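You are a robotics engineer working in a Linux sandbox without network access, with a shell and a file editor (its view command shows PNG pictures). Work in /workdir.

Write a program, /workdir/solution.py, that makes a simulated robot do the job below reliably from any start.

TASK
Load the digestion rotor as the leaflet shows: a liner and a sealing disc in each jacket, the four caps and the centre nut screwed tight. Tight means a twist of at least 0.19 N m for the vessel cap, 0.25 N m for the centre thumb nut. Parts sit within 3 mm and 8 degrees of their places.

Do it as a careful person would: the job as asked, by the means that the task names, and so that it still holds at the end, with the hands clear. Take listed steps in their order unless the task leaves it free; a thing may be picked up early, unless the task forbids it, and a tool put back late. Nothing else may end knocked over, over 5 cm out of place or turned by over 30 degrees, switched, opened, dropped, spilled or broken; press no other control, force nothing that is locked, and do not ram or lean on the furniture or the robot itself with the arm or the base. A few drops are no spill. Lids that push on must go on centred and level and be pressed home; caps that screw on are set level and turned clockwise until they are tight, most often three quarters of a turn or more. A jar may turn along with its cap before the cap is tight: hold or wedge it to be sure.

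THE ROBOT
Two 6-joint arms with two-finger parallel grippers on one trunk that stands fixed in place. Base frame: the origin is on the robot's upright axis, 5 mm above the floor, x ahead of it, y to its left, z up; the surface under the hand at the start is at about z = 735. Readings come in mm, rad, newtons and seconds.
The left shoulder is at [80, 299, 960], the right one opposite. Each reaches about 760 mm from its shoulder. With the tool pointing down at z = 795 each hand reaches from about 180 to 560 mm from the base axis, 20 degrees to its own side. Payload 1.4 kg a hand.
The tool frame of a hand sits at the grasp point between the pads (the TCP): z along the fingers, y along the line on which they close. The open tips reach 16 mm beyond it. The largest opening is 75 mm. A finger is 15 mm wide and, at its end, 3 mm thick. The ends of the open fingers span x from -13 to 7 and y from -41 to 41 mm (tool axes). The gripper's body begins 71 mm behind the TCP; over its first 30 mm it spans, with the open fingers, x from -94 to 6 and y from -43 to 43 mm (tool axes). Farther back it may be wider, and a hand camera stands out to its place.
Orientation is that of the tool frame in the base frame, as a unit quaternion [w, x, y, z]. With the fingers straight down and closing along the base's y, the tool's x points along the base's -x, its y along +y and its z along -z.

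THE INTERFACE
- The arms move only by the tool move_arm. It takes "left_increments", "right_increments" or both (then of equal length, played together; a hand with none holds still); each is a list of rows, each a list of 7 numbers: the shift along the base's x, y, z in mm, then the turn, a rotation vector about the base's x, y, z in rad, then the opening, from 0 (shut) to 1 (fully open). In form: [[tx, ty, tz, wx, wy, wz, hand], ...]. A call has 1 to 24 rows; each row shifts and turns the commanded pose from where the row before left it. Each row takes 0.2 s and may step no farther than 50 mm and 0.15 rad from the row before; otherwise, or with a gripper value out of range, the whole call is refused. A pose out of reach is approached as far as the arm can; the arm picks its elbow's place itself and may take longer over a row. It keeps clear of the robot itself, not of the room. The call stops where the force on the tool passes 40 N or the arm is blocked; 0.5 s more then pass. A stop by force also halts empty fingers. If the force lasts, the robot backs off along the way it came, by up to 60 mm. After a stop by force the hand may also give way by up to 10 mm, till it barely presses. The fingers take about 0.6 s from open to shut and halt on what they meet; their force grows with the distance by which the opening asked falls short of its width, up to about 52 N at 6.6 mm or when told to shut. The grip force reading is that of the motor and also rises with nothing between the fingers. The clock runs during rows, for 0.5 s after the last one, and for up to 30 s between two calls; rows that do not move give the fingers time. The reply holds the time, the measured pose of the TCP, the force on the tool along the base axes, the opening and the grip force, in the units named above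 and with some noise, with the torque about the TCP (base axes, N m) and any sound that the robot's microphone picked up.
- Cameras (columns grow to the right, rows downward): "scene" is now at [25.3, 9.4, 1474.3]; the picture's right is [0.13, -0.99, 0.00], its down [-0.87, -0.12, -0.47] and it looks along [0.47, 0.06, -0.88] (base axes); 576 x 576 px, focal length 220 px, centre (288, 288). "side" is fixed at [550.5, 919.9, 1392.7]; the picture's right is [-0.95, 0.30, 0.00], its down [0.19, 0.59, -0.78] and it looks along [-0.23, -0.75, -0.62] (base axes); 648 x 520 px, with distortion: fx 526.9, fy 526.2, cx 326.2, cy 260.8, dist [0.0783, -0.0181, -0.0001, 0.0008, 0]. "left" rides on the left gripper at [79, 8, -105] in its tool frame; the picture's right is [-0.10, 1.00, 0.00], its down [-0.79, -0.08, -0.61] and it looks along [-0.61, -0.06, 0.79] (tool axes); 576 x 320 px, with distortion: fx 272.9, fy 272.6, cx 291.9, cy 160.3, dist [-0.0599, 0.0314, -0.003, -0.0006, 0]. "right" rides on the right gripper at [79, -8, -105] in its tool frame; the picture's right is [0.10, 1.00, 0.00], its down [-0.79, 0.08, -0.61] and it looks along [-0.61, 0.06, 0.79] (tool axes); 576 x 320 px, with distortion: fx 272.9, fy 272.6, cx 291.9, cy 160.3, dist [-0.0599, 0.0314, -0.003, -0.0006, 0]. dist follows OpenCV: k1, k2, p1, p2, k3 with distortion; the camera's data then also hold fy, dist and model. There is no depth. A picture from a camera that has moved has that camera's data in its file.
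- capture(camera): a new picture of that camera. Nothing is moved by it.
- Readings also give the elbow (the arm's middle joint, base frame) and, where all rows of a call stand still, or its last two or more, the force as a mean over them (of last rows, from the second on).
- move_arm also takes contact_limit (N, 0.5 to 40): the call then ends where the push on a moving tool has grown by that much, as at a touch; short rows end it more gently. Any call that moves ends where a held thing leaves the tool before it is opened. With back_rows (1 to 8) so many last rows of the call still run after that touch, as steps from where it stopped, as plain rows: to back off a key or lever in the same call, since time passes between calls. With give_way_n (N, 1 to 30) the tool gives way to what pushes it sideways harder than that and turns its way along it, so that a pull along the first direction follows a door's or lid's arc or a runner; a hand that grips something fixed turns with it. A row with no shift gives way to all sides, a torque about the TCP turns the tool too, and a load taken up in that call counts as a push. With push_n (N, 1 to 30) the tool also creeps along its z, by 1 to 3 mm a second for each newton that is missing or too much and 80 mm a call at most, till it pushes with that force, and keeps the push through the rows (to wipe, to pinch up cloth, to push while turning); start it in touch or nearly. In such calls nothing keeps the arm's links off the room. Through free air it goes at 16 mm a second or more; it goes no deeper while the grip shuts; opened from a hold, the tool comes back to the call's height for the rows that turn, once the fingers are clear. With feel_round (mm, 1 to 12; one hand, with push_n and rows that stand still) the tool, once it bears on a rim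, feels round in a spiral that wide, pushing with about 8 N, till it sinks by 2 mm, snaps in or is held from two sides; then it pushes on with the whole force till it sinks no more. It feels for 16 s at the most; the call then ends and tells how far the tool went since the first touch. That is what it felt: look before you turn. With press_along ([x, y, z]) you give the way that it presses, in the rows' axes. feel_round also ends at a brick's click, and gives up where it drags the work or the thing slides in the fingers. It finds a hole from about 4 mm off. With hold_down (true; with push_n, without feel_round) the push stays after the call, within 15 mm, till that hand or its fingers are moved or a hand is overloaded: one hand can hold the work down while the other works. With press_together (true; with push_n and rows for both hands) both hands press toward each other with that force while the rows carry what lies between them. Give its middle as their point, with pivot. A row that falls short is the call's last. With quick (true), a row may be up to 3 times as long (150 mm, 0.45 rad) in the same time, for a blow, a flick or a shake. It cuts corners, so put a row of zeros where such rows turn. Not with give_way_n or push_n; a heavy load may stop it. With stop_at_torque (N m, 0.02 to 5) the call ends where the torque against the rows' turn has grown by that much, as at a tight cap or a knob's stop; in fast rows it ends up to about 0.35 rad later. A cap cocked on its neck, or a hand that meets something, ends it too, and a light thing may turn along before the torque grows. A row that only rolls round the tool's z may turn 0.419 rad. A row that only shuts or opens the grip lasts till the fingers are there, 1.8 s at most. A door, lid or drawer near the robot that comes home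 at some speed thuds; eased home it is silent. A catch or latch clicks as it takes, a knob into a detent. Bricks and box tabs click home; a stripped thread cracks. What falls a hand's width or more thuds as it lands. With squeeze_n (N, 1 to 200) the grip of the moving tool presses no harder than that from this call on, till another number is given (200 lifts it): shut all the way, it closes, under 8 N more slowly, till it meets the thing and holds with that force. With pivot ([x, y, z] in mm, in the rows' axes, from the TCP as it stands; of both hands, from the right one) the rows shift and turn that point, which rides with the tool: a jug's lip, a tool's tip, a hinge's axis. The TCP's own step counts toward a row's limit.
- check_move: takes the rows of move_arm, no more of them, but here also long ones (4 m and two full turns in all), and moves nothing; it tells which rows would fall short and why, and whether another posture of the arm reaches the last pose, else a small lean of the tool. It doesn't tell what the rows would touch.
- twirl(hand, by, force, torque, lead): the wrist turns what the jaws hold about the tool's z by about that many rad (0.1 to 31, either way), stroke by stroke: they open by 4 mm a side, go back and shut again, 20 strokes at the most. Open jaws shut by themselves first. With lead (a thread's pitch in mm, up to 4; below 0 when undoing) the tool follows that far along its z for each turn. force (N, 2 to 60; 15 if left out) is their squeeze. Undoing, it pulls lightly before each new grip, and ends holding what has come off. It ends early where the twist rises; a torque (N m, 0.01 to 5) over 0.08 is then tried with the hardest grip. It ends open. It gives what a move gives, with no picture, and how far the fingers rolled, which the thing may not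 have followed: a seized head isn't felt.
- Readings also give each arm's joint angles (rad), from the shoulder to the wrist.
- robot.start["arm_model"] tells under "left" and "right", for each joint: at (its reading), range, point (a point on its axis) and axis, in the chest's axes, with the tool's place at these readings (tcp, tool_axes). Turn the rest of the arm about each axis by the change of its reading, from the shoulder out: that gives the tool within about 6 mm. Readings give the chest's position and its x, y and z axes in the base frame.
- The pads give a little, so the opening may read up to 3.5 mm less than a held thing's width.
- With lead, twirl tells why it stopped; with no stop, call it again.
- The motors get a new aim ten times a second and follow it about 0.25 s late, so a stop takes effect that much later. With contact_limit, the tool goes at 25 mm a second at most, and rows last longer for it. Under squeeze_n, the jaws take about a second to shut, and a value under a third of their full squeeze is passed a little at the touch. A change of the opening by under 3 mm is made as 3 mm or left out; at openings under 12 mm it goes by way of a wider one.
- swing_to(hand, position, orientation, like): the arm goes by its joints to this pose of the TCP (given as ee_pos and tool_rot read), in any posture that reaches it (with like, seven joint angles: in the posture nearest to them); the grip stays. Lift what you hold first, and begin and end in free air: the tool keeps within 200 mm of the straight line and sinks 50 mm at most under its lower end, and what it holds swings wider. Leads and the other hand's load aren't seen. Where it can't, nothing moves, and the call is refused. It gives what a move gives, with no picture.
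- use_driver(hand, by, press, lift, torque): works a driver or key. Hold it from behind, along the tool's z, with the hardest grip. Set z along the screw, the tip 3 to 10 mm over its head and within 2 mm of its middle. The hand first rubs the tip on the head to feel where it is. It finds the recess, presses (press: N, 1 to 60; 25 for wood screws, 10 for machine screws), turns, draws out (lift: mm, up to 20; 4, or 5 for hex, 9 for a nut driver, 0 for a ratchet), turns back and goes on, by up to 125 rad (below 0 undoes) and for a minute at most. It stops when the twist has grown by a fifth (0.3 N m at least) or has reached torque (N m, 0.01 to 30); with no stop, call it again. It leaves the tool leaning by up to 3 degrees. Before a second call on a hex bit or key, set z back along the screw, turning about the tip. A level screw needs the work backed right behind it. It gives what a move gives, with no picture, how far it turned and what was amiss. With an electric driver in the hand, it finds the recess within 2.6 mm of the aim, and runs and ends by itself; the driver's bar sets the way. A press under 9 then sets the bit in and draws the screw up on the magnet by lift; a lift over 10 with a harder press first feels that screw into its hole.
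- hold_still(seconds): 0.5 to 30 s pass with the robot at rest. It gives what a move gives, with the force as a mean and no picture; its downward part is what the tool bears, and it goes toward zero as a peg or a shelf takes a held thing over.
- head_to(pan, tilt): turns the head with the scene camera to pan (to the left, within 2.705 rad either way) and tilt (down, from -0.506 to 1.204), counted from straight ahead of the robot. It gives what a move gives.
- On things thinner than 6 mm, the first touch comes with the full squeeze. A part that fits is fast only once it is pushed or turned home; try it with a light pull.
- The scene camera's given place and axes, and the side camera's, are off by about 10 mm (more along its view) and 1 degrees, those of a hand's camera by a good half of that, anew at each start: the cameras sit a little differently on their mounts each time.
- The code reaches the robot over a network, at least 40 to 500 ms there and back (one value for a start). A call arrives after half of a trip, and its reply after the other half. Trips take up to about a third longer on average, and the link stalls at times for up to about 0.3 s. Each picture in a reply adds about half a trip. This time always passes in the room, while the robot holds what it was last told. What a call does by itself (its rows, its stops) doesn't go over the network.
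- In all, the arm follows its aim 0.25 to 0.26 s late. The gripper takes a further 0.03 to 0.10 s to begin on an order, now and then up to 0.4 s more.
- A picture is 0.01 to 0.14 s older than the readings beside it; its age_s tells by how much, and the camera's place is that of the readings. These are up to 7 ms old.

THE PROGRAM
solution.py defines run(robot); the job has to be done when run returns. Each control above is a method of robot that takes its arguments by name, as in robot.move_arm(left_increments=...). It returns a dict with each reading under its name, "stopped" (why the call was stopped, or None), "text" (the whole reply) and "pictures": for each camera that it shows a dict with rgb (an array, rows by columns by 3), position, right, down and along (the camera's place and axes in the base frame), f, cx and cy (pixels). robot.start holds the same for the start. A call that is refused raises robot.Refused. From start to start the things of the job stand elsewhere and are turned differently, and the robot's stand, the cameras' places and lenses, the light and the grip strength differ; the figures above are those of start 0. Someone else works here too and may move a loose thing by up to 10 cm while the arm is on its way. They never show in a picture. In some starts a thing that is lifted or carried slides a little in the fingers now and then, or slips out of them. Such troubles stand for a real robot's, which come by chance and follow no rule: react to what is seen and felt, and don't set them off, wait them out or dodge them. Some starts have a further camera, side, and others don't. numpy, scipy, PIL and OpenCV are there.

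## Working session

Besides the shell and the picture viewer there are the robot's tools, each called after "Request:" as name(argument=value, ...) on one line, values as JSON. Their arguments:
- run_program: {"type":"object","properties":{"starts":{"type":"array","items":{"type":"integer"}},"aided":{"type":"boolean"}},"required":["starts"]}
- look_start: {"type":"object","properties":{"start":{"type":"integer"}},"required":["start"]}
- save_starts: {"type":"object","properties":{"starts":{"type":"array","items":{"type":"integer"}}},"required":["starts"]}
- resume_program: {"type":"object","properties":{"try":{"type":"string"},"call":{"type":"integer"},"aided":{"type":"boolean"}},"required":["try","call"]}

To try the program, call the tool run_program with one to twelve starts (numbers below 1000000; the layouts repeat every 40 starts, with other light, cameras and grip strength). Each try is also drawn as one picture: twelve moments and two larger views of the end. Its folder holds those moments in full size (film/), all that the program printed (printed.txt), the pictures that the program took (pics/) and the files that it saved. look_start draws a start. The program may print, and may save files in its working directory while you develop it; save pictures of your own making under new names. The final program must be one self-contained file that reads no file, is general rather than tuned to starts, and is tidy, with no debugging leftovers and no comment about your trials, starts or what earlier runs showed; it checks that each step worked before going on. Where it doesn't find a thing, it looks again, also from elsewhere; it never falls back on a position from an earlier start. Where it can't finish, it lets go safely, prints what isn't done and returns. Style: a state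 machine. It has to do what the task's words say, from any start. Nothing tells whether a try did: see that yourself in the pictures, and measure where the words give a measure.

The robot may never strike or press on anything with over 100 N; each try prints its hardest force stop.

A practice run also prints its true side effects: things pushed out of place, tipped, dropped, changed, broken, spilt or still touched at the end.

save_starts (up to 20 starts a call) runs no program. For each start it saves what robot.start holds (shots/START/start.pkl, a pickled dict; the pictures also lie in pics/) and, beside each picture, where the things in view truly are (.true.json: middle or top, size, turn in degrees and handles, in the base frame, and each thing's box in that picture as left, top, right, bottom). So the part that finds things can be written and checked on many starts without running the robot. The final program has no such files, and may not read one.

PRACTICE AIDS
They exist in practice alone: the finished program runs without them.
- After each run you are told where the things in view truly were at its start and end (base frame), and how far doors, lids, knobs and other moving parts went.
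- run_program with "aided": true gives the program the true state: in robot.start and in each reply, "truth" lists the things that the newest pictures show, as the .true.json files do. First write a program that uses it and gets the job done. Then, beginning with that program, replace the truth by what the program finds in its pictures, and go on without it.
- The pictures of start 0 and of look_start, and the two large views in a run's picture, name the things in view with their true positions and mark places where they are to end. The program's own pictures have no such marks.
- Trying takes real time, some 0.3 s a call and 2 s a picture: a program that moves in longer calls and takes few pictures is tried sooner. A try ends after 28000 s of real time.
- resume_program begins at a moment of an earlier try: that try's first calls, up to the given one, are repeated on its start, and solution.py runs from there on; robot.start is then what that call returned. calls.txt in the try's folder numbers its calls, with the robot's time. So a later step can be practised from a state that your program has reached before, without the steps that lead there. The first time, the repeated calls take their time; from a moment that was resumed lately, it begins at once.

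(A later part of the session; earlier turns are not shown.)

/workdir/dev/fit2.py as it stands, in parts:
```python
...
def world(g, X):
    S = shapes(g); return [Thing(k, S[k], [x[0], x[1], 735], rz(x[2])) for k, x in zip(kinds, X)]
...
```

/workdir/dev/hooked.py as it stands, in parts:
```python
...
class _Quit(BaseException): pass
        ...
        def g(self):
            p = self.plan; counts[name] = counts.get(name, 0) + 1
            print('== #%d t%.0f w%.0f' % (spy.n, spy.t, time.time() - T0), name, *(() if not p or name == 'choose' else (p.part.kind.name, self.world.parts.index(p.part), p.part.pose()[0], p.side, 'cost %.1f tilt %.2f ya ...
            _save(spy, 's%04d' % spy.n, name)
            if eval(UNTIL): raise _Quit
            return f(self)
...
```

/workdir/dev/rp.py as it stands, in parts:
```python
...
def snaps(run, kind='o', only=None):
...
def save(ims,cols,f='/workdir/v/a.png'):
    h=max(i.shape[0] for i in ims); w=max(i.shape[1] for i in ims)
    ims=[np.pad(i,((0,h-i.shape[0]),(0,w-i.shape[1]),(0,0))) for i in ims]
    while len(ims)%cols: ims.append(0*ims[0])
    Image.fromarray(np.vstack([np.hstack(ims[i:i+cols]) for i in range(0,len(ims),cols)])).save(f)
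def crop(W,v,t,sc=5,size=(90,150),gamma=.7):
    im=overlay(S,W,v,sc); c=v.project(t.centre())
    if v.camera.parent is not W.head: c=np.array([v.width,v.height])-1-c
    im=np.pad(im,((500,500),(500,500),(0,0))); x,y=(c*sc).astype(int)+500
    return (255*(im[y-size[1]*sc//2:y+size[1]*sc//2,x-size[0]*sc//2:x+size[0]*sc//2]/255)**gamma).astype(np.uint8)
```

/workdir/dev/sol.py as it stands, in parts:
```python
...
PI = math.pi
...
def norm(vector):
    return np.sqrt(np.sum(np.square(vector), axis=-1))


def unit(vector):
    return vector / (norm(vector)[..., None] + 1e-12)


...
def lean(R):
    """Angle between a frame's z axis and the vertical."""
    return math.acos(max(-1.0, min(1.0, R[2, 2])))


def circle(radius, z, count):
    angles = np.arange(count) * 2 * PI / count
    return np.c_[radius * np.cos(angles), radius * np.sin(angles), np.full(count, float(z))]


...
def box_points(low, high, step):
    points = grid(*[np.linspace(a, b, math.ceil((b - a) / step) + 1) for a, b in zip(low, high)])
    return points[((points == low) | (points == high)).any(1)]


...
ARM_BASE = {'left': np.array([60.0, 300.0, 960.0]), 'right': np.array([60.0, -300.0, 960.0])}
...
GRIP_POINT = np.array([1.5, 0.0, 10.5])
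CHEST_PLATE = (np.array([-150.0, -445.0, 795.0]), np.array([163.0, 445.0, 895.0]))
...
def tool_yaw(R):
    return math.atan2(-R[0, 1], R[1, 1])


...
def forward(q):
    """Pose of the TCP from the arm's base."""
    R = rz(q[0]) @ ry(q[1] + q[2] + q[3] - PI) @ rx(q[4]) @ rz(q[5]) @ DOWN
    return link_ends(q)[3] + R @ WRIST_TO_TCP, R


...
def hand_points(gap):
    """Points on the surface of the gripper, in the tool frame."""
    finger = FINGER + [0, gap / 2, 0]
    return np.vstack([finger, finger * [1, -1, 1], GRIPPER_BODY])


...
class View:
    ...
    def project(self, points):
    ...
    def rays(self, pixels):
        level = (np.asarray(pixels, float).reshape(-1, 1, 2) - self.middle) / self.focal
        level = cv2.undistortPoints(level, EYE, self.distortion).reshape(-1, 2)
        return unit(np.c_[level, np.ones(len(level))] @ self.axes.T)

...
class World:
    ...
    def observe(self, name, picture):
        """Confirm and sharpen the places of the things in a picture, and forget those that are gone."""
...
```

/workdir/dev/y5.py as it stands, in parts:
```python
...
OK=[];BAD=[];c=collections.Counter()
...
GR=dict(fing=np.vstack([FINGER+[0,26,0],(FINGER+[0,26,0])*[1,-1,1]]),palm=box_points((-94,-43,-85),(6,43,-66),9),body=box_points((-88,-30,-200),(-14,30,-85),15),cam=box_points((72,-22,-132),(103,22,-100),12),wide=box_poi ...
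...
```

```bash
cd /workdir/dev && cat > y6.py <<'E'
from y5 import *
for key in ('fing','cam'):
    P=np.vstack([GR[key]@R.T+p+ARM_BASE['left'] for p,R in map(forward,OK)])
    ys=[-300,-200,-100,0,100,200,260,340,400,440,480,600]; zs=[740,780,800,820,850,880,895,910,940,970,1000,1040]
    print(key,'y',ys)
    for z0,z1 in zip(zs,zs[1:]):
        m=(P[:,2]>=z0)&(P[:,2]<z1); Q=P[m]
        print(z0,*['%d'%Q[(Q[:,1]>=a)&(Q[:,1]<b),0].min(initial=999) for a,b in zip(ys,ys[1:])])
E
python y6.py; cd ..; python - <<'E'
from PIL import Image
a=Image.open('start0/pics/000_side.png').convert('RGB').crop((330,100,648,420)).resize((636,640)); b=Image.open('runs/022_start44/v0854.jpg').crop((130,300,770,700))
c=Image.new('RGB',(1276,640)); c.paste(a,(0,0)); c.paste(b,(636,0)); c.resize((957,480)).save('v/a.png')
E
```

```text
fing y [-300, -200, -100, 0, 100, 200, 260, 340, 400, 440, 480, 600]
740 172 169 172 165 169 174 167 166 158 118 100
780 183 169 173 167 168 173 173 166 147 110 69
800 179 168 170 167 167 170 171 166 145 103 68
820 176 165 164 165 165 167 167 166 140 93 53
850 122 98 96 93 104 122 131 118 106 79 62
880 118 93 87 81 86 115 130 110 100 93 62
895 72 72 80 70 66 104 129 96 86 79 62
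910 47 47 51 45 46 96 123 80 59 64 62
940 47 47 50 44 46 96 123 76 59 64 57
970 99 68 50 44 46 88 117 69 60 65 55
1000 99 68 56 46 46 95 113 69 62 68 62
cam y [-300, -200, -100, 0, 100, 200, 260, 340, 400, 440, 480, 600]
740 999 132 126 143 126 185 230 999 79 39 -32
780 999 147 133 143 130 166 225 160 57 1 -32
800 999 157 154 148 147 144 165 158 65 -5 -32
820 999 165 145 23 61 149 142 15 -5 -17 -32
850 999 -19 3 -5 27 82 93 -13 -21 -10 -32
880 201 -19 0 -21 16 77 88 -13 -21 -5 -32
895 200 -19 0 -21 16 73 84 -13 -21 -5 -21
910 200 -21 -17 -21 -4 0 92 -13 -21 -12 -19
940 999 -21 -17 -28 -28 -23 84 -2 -11 -5 -19
970 46 18 -13 -22 -15 -10 81 17 35 15 -19
1000 46 0 -7 -21 -20 38 40 -7 -11 25 -19
```

View /workdir/v/a.png

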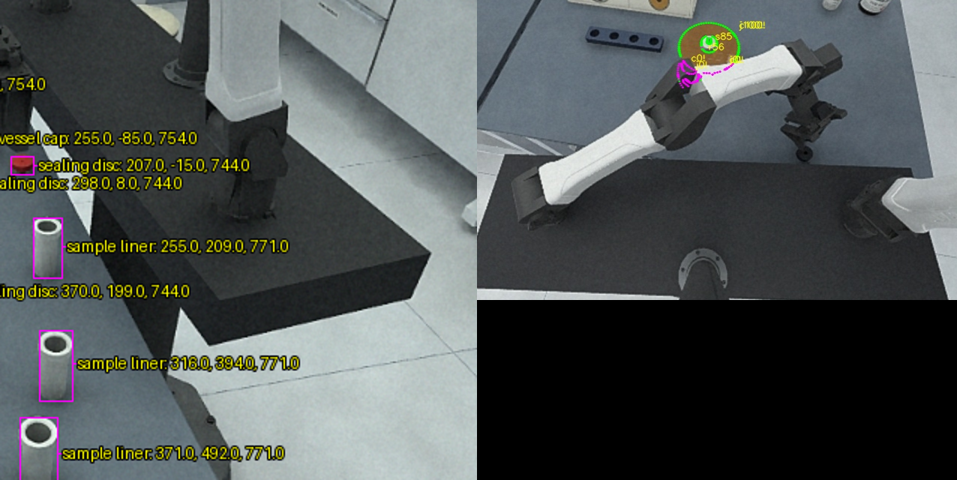

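```bash
cd /workdir/dev && cat > y7.py <<'E'
from y5 import *
H=hand_points(52)
def f(q):
    p,R=forward(q); P=H@R.T+p+ARM_BASE['left']
    col=np.maximum(norm(P[:,:2]-[65,300]),P[:,2]-1000+60).min()
    pl=np.maximum(CHEST_PLATE[0]-P,P-CHEST_PLATE[1]).max(1).min()
    low=np.maximum(np.array([-150,-410,0])-P,P-[160,410,845]).max(1).min()
    return pl,col,low,norm(P[:,:2]).min()
B=np.array([f(q) for q,_,w in BAD if 'body' in w]); O=np.array([f(q) for q in OK])
print('low bad',np.percentile(B[(B[:,1]>90),2],[10,25,50,75,90,95]),'ok',np.percentile(O[:,2],[0,.5,1,2,4]))
m=(B[:,0]>0)&(B[:,2]>25); print(B[m][np.argsort(B[m][:,1])].T)
for lo in range(0,32,4): print(lo,((B[:,2]>=lo)&(B[:,2]<lo+4)&(B[:,0]>-10)&(B[:,1]>80)).sum(),((O[:,2]>=lo)&(O[:,2]<lo+4)&(O[:,0]>-10)&(O[:,1]>80)).sum(),end=' | ')
print()
for lo in range(30,90,8): print(lo,((B[:,1]>=lo)&(B[:,1]<lo+8)&(B[:,2]>25)).sum(),((O[:,1]>=lo)&(O[:,1]<lo+8)&(O[:,2]>25)).sum(),end=' | ')
print()
r=[]
for q in OK:
    p,R=forward(q); g=p+ARM_BASE['left']+R@GRIP_POINT
    if g[2]<790 and abs(g[1])<380: r.append((g[0],np.degrees(tool_yaw(R)),np.degrees(PI-lean(R)),f(q)[0]))
print(np.array(sorted(r)[:14]).T)
E
python y7.py | sed 's/\. / /g; s/\.\]/]/g' | tr -s ' '
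```

```text
low bad [-4 2 6 10 12 17] ok [-33 -5 2 5 9]
[[ 9 79 7 23 17 11 29 36 38 13 6 27 33 19 6 1 10 43 7 49]
 [ 35 42 47 51 53 53 54 54 54 57 58 59 60 68 68 70 70 72 81 163]
 [ 59 129 57 45 50 57 56 86 88 63 56 77 83 69 49 51 57 89 57 99]
 [213 235 314 330 264 209 240 236 239 293 168 294 162 317 281 255 299 272 208 6]]
0 10 21 | 4 40 34 | 8 39 90 | 12 8 117 | 16 17 169 | 20 2 196 | 24 0 240 | 28 0 227 | 
30 1 1 | 38 3 21 | 46 6 25 | 54 6 38 | 62 4 70 | 70 3 118 | 78 1 155 | 86 0 193 | 
[[175 178 178 178 180 180 183 185 186 186 188 188 190 191]
 [ 8 -4 -4 3 -8 1 8 -18 3 30 -8 1 11 8]
 [ 5 9 9 4 7 5 5 3 4 10 7 5 3 5]
 [-33 3 8 -12 7 -30 -33 -16 -12 -21 12 -30 -20 -33]]
```

```bash
cd /workdir/dev && cat > y8.py <<'E'
from rp import *
ims=[]
for run,ns in (('022_start44',(853,)),('022_start41',(115,)),('022_start54',(357,)),('022_start44',(754,))):
  for n,j,e in snaps(run,only=ns):
    W=j.world; v=W.observe(e[0],e[1]); im=(255*(np.clip(v.rgb,0,255)/255)**.55).astype(np.uint8).copy()
    for (lo,hi),c in ((CHEST_PLATE,(255,0,0)),(((-150,-400,700),(160,400,835)),(0,255,0))):
        P=box_points(np.array(lo,float),np.array(hi,float),8); P=P[((P==lo)|(P==hi)).sum(1)>1]; P=P[(P-v.eye)@v.axes[:,2]>20]
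        for x in v.project(P).astype(int): cv2.circle(im,tuple(map(int,x)),1,c,-1)
    ims.append(im[::-1,::-1])
save(ims,2)
E
python y8.py
```

```text
(no output)
```

View /workdir/v/a.png

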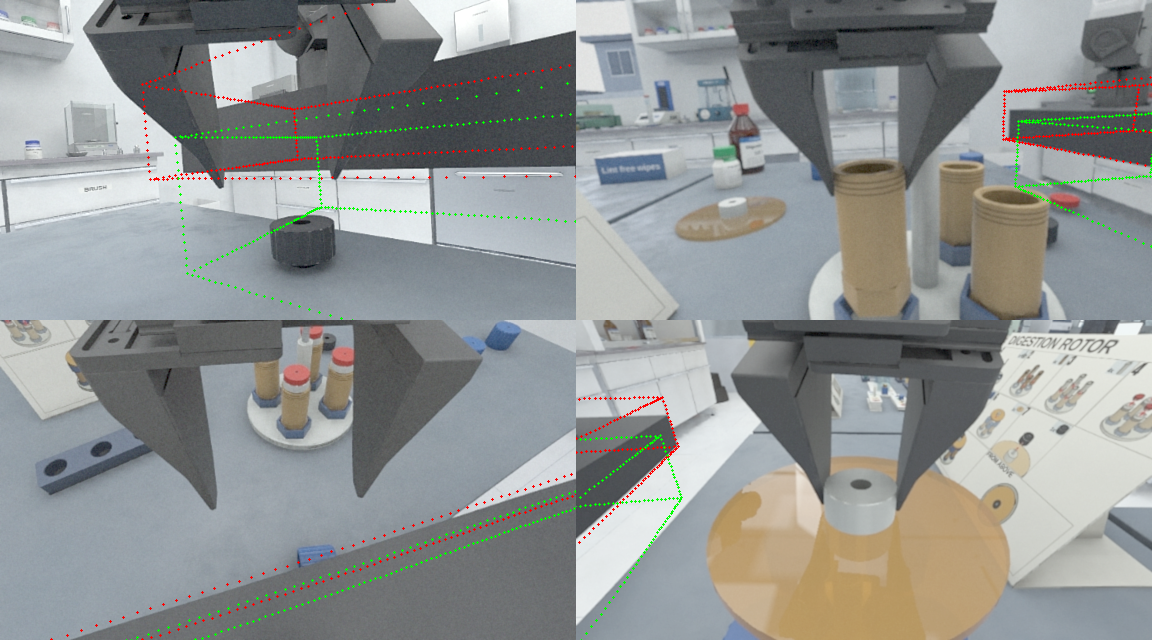

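```bash
cd /workdir/dev && cat > y9.py <<'E'
from rp import *
np.set_printoptions(precision=1)
top={('022_start44',853):[(574,36),(420,76)],('022_start41',115):[(1008-576,110)],('022_start54',357):[(85,639-320),(574,486-320)],('022_start44',754):[(665-576,416-320)]}
bot={('022_start44',853):[(574,166),(400,172)],('022_start41',115):[(1007-576,140),(1150-576,167)],('022_start44',754):[(677-576,445-320),(1,530-320)]}
for D in (top,bot):
    A=[];b=[];L=[]
    for (run,k),px in D.items():
        for n,j,e in snaps(run,only=(k,)):
            v=j.world.observe(e[0],e[1])
            for r in v.rays(np.array([575,319])-np.array(px)):
                nrm=unit(np.array([r[2],-r[0]])); A.append(nrm); b.append(nrm@v.eye[[0,2]]); L.append((v.eye,r))
    x=np.linalg.lstsq(np.array(A),np.array(b),rcond=None)[0]; print(x,np.array(A)@x-b,[round((e+r*(x[0]-e[0])/r[0])[1]) for e,r in L])
E
python y9.py
```

```text
[161.7 854.2] [ 0.4  5.3 -1.   4.2 -0.7 -4.3] [-126, -184, -430, 407, -31, 438]
[156.2 795. ] [-3.6 -1.8  3.8  3.5  3.2 -5.2] [-126, -198, -438, -166, 460, 172]
```

```bash
cd /workdir && ls && wc -l src/*.py && cat build.sh && cat src/10_geometry.py src/20_belief.py
```

```text
build.sh
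dev
mont.py
pics
runs
shots
solution.py
src
start0
tools_sum.py
v
  200 src/10_geometry.py
  130 src/20_belief.py
  137 src/30_things.py
  279 src/40_view.py
  341 src/50_world.py
  283 src/60_plan.py
  141 src/70_arm.py
  508 src/80_job.py
 2019 total
#!/bin/bash
# ./build.sh [UNTIL expr] [RESUME tuple]
cd /workdir
cat src/*.py > dev/sol.py
( echo "import os; os.environ['OMP_NUM_THREADS']='1'; os.environ['OPENBLAS_NUM_THREADS']='1'"; cat dev/sol.py dev/dbg.py; echo "UNTIL='''${1:-False}'''"; echo "RESUME=${2:-None}"; echo "SNAP=True"; cat dev/hook.py ) > solution.py
cp solution.py dev/hooked.py
"""Load a digestion rotor: jackets, liners, sealing discs, caps, shield and centre nut.

Lengths are in mm and angles in rad. One Kalman filter holds the places of all things together
with the errors of both arms and all cameras; it is fed with the outlines seen in each picture.
A state machine (class Job) surveys the bench, then fetches, seats and checks one part at a time.
"""
import math
from collections import Counter, namedtuple

import cv2
import numpy as np
from scipy import ndimage
from scipy.spatial.transform import Rotation

PI = math.pi
EYE = np.eye(3)
SIDES = ('left', 'right')


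# ---------------------------------------------------------------- geometry

def rotm(vector):
    return cv2.Rodrigues(np.asarray(vector, float))[0]


def rotv(matrix):
    return Rotation.from_matrix(matrix).as_rotvec()


def rx(angle):
    c, s = math.cos(angle), math.sin(angle)
    return np.array([[1, 0, 0], [0, c, -s], [0, s, c]])


def ry(angle):
    c, s = math.cos(angle), math.sin(angle)
    return np.array([[c, 0, s], [0, 1, 0], [-s, 0, c]])


def rz(angle):
    c, s = math.cos(angle), math.sin(angle)
    return np.array([[c, -s, 0], [s, c, 0], [0, 0, 1]])


def up(height):
    return np.array([0.0, 0.0, height])


def norm(vector):
    return np.sqrt(np.sum(np.square(vector), axis=-1))


def unit(vector):
    return vector / (norm(vector)[..., None] + 1e-12)


def apart(a, b):
    """Level distance between two points."""
    return math.hypot(a[0] - b[0], a[1] - b[1])


def bearing(vector):
    return math.atan2(vector[1], vector[0])


def wrap(angle, period=2 * PI):
    return (angle + period / 2) % period - period / 2


def lean(R):
    """Angle between a frame's z axis and the vertical."""
    return math.acos(max(-1.0, min(1.0, R[2, 2])))


def circle(radius, z, count):
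    angles = np.arange(count) * 2 * PI / count
    return np.c_[radius * np.cos(angles), radius * np.sin(angles), np.full(count, float(z))]


def grid(*axes):
    return np.stack(np.meshgrid(*axes, indexing='ij'), -1).reshape(-1, len(axes)).astype(float)


def box_points(low, high, step):
    points = grid(*[np.linspace(a, b, math.ceil((b - a) / step) + 1) for a, b in zip(low, high)])
    return points[((points == low) | (points == high)).any(1)]


# ---------------------------------------------------------------- the robot's build

DOWN = np.diag([-1.0, 1.0, -1.0])
ARM_BASE = {'left': np.array([60.0, 300.0, 960.0]), 'right': np.array([60.0, -300.0, 960.0])}
UPPER_ARM, FOREARM, FOREARM_BEND, WRIST_LINK = 264.0, math.hypot(245, 60), math.atan2(60, 245), 74.0
WRIST_TO_TCP = np.array([44.0, 0.0, 166.3])
JOINT_LOW = np.array([-2.58, -1.535, 0.40, -1.535, -1.535, -2.059])
JOINT_HIGH = np.array([2.58, 2.059, 3.054, 1.535, 1.535, 2.059])
FULL_GAP = 75.0
GRIP_POINT = np.array([1.5, 0.0, 10.5])
CHEST_PLATE = (np.array([-150.0, -445.0, 795.0]), np.array([163.0, 445.0, 895.0]))


def tool_axes(yaw, tilt):
    """Fingers down, closing level and across the yaw, and pointing forward by the tilt."""
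    return rz(yaw) @ ry(-tilt) @ DOWN


def tool_yaw(R):
    return math.atan2(-R[0, 1], R[1, 1])


def link_ends(q):
    """Shoulder, elbow and the two wrist joints, from the arm's base."""
    swing, shoulder, elbow, wrist = q[:4]
    c, s, r, h = math.cos(swing), math.sin(swing), 20.0, 0.0
    points = [(r * c, r * s, h)]
    for length, angle in ((UPPER_ARM, shoulder), (FOREARM, shoulder + elbow - FOREARM_BEND),
                          (WRIST_LINK, shoulder + elbow + wrist)):
        r, h = r + length * math.sin(angle), h + length * math.cos(angle)
        points.append((r * c, r * s, h))
    return np.array(points)


def forward(q):
    """Pose of the TCP from the arm's base."""
    R = rz(q[0]) @ ry(q[1] + q[2] + q[3] - PI) @ rx(q[4]) @ rz(q[5]) @ DOWN
    return link_ends(q)[3] + R @ WRIST_TO_TCP, R


def inverse(p, R):
    """Joint angles for a pose of the TCP from the arm's base, or None beyond the reach."""
    wrist = p - R @ WRIST_TO_TCP
    swing = bearing(wrist)
    M = rz(-swing) @ R @ DOWN
    pitch = math.atan2(M[0, 2], M[2, 2])
    r = math.hypot(wrist[0], wrist[1]) - 20 + WRIST_LINK * math.sin(pitch)
    h = wrist[2] + WRIST_LINK * math.cos(pitch)
    cosine = (r * r + h * h - UPPER_ARM ** 2 - FOREARM ** 2) / (2 * UPPER_ARM * FOREARM)
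    if abs(cosine) > 1:
        return None
    bend = math.acos(cosine)
    shoulder = math.atan2(r, h) - math.atan2(FOREARM * math.sin(bend), UPPER_ARM + FOREARM * cosine)
    elbow = bend + FOREARM_BEND
    return np.array([swing, shoulder, elbow, pitch + PI - shoulder - elbow,
                     -math.asin(max(-1.0, min(1.0, M[1, 2]))), math.atan2(M[1, 0], M[1, 1])])


def jacobian(q):
    """Shift and turn of the TCP for a turn of each joint."""
    p, R = forward(q)
    columns = []
    for step in 1e-5 * np.eye(6):
        p1, R1 = forward(q + step)
        turn = R1 @ R.T
        columns.append(np.r_[p1 - p, turn[2, 1], turn[0, 2], turn[1, 0]] / 1e-5)
    return np.array(columns).T


def joint_margin(q):
    return -1.0 if q is None else float(min((q - JOINT_LOW).min(), (JOINT_HIGH - q).min()))


def gravity_load(q):
    """Each joint's load from the arm's weight, scaled by how far that joint gives."""
    pitch = q[1] + q[2] + q[3] - PI
    wrist = -(99 + 60 * math.cos(q[4])) * math.sin(pitch)
    elbow = wrist + 2.4 * FOREARM * math.sin(q[1] + q[2] - FOREARM_BEND)
    shoulder = elbow + 3.6 * UPPER_ARM * math.sin(q[1])
    return np.array([0, shoulder, elbow, 4 * wrist, -240 * math.sin(q[4]) * math.cos(pitch), 0]) * 9.81e-3


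def finger_points():
    points = []
    for z in np.r_[np.linspace(16, -55, 14), -62, -70]:
        rise = min(1.0, (16 - z) / 71)
        front, thick = -4 - 90 * rise, 3 + 22 * rise
        for x in np.linspace(front, 7, int((7 - front) / 6) + 2):
            points += [(x, 2 * rise, z), (x, thick, z)]
        for y in np.arange(2 * rise + 5, thick - 1, 5):
            points += [(front, y, z), (7, y, z)]
    return np.array(points)


FINGER = finger_points()
GRIPPER_BODY = np.vstack([box_points((-94, -43, -85), (6, 43, -66), 9),
                          box_points((-88, -30, -200), (-14, 30, -85), 15),
                          box_points((-14, -12, -116), (75, 12, -107), 12),
                          box_points((72, -22, -132), (103, 22, -100), 12),
                          box_points((-80, -95, -200), (-8, 95, -136), 24)])
FINGER_BACK = np.array([(7, 0, 17), (7, 3, 17), (7, 7, -12), (7, 24, -52), (7, 24, -75), (7, 0, -75)], float)
FINGER_INSIDE = np.array([(7, 0, 17), (-6, 0, 17), (-19, 0, 0), (-45, 0, -36), (-90, 0, -60), (7, 0, -75)], float)
FINGER_OUTLINES = (((7, 2.3, 12), (7, 6.6, -12), 1), ((7, 7.4, -14), (7, 21.4, -48), 1),
                   ((-8.2, 0, 12), (-18, 0, 0), -1), ((-20.8, 0, -4), (-33.5, 0, -24), -1))


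def hand_points(gap):
    """Points on the surface of the gripper, in the tool frame."""
    finger = FINGER + [0, gap / 2, 0]
    return np.vstack([finger, finger * [1, -1, 1], GRIPPER_BODY])


# ---------------------------------------------------------------- what is believed

class Belief:
    """The joint covariance of all uncertain frames; each frame keeps its own mean."""

    def __init__(self):
        self.cov = np.zeros((0, 0))
        self.members = []

    def enrol(self, member, sigma):
        first = len(self.cov)
        self.cov = np.pad(self.cov, (0, len(sigma)))
        self.cov[first:, first:] = np.diag(np.square(sigma))
        self.members.append(member)
        return slice(first, first + len(sigma))

    def means(self):
        return [member.mean() for member in self.members]

    def set_means(self, means, change):
        for member, mean in zip(self.members, means):
            member.set_mean(mean, change[member.slot])


class Frame:
    """An uncertain rigid pose within a parent frame."""

    def __init__(self, belief, parent, p, R, sigma):
        self.belief, self.parent, self.p, self.R = belief, parent, np.array(p, float), R
        self.slot = belief.enrol(self, sigma)

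    def parent_pose(self):
        return self.parent.pose() if self.parent else (np.zeros(3), EYE)

    def pose(self):
        p, R = self.parent_pose()
        return p + R @ self.p, R @ self.R

    def mean(self):
        return self.p, self.R

    def set_mean(self, mean, change):
        self.p, self.R = mean[0] + change[:3], rotm(change[3:]) @ mean[1]

    def own_motions(self):
        return np.eye(6)

    def motions(self):
        """How the frame shifts at the world's origin and turns with each number of the belief."""
        total = self.parent.motions() if self.parent else np.zeros((6, len(self.belief.cov)))
        axes, own = self.parent_pose()[1], self.own_motions()
        turn = axes @ own[3:]
        total[:, self.slot] = np.vstack([axes @ own[:3] + np.cross(self.pose()[0], turn.T).T, turn])
        return total

    def loosen(self, sigma, pivot=None):
        """Allow for a shift, and a turn about the pivot, both in the parent's axes."""
        spread = np.diag(np.array(sigma, float))
        if pivot is not None:
            spread[:3, 3:] = np.cross(spread[3:, 3:].T, self.p - pivot).T
        self.belief.cov[self.slot, self.slot] += spread @ spread.T

    def put(self, parent, p, R, sigma, pivot=None):
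        """Start afresh from a pose within a parent."""
        self.parent, self.p, self.R = parent, np.array(p, float), R
        self.belief.cov[self.slot, :] = 0
        self.belief.cov[:, self.slot] = 0
        self.loosen(sigma, pivot)

    def pose_in(self, other):
        (p, R), (origin, axes) = self.pose(), other.pose()
        return (p - origin) @ axes, axes.T @ R


class Tool(Frame):
    """The true TCP. Each joint is off its reading by an offset, sag, play and a local remainder."""
    SIGMA = np.array([[12, 12, 12, 50, 50, 50], [0, 1.2, 1.5, 2.5, 3, 0],
                      [1.5, .8, .8, 1, 1, 1], [1, 1, 1.2, 2.5, 2.5, 2.5]]) * 1e-3
    USUAL = np.array([[0, 0, 0, 0, 0, 0], [0, .6, .5, 2, 3.5, 0],
                      [-2.5, -1, -.5, -.5, -1, -.6], [0, 0, 0, 0, 0, 0]]) * 1e-3

    def __init__(self, belief, side, q):
        self.side, self.errors, self.q, self.play, self.gap = side, self.USUAL.copy(), q, np.zeros(6), FULL_GAP
        base = Frame(belief, None, ARM_BASE[side], EYE, [3, 3, 3, .006, .006, .003])
        super().__init__(belief, base, *forward(q), self.SIGMA.ravel())
        self.move(q, self.play)

    @staticmethod
    def causes(q, play):
        return np.array([np.ones(6), gravity_load(q), play, np.ones(6)])

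    def true_angles(self, q, play):
        return q + (self.errors * self.causes(q, play)).sum(0)

    def move(self, q, play):
        """Take new readings; the local remainder fades as the arm goes elsewhere."""
        kept = math.exp(-norm(q - self.q) / 1.5)
        rest = slice(self.slot.stop - 6, self.slot.stop)
        self.belief.cov[rest, :] *= kept
        self.belief.cov[:, rest] *= kept
        self.belief.cov[rest, rest] += np.diag((1 - kept ** 2) * self.SIGMA[3] ** 2)
        self.q, self.play = q, play
        self.set_mean(self.errors * [[1], [1], [1], [kept]], np.zeros(24))

    def mean(self):
        return self.errors

    def set_mean(self, mean, change):
        self.errors = mean + change.reshape(4, 6)
        self.p, self.R = forward(self.true_angles(self.q, self.play))

    def own_motions(self):
        joints = jacobian(self.true_angles(self.q, self.play))
        return np.hstack([joints * cause for cause in self.causes(self.q, self.play)])

    def pose_at(self, q):
        """Where the TCP would truly be at these readings."""
        (origin, axes), (p, R) = self.parent_pose(), forward(self.true_angles(q, np.zeros(6)))
        return origin + axes @ p, axes @ R

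    def solve(self, p, R):
        """The readings at which the TCP truly has this pose, or None."""
        origin, axes = self.parent_pose()
        angles = inverse((p - origin) @ axes, axes.T @ R)
        if angles is None:
            return None
        q = angles - self.errors[0]
        return q + angles - self.true_angles(q, np.zeros(6))
```

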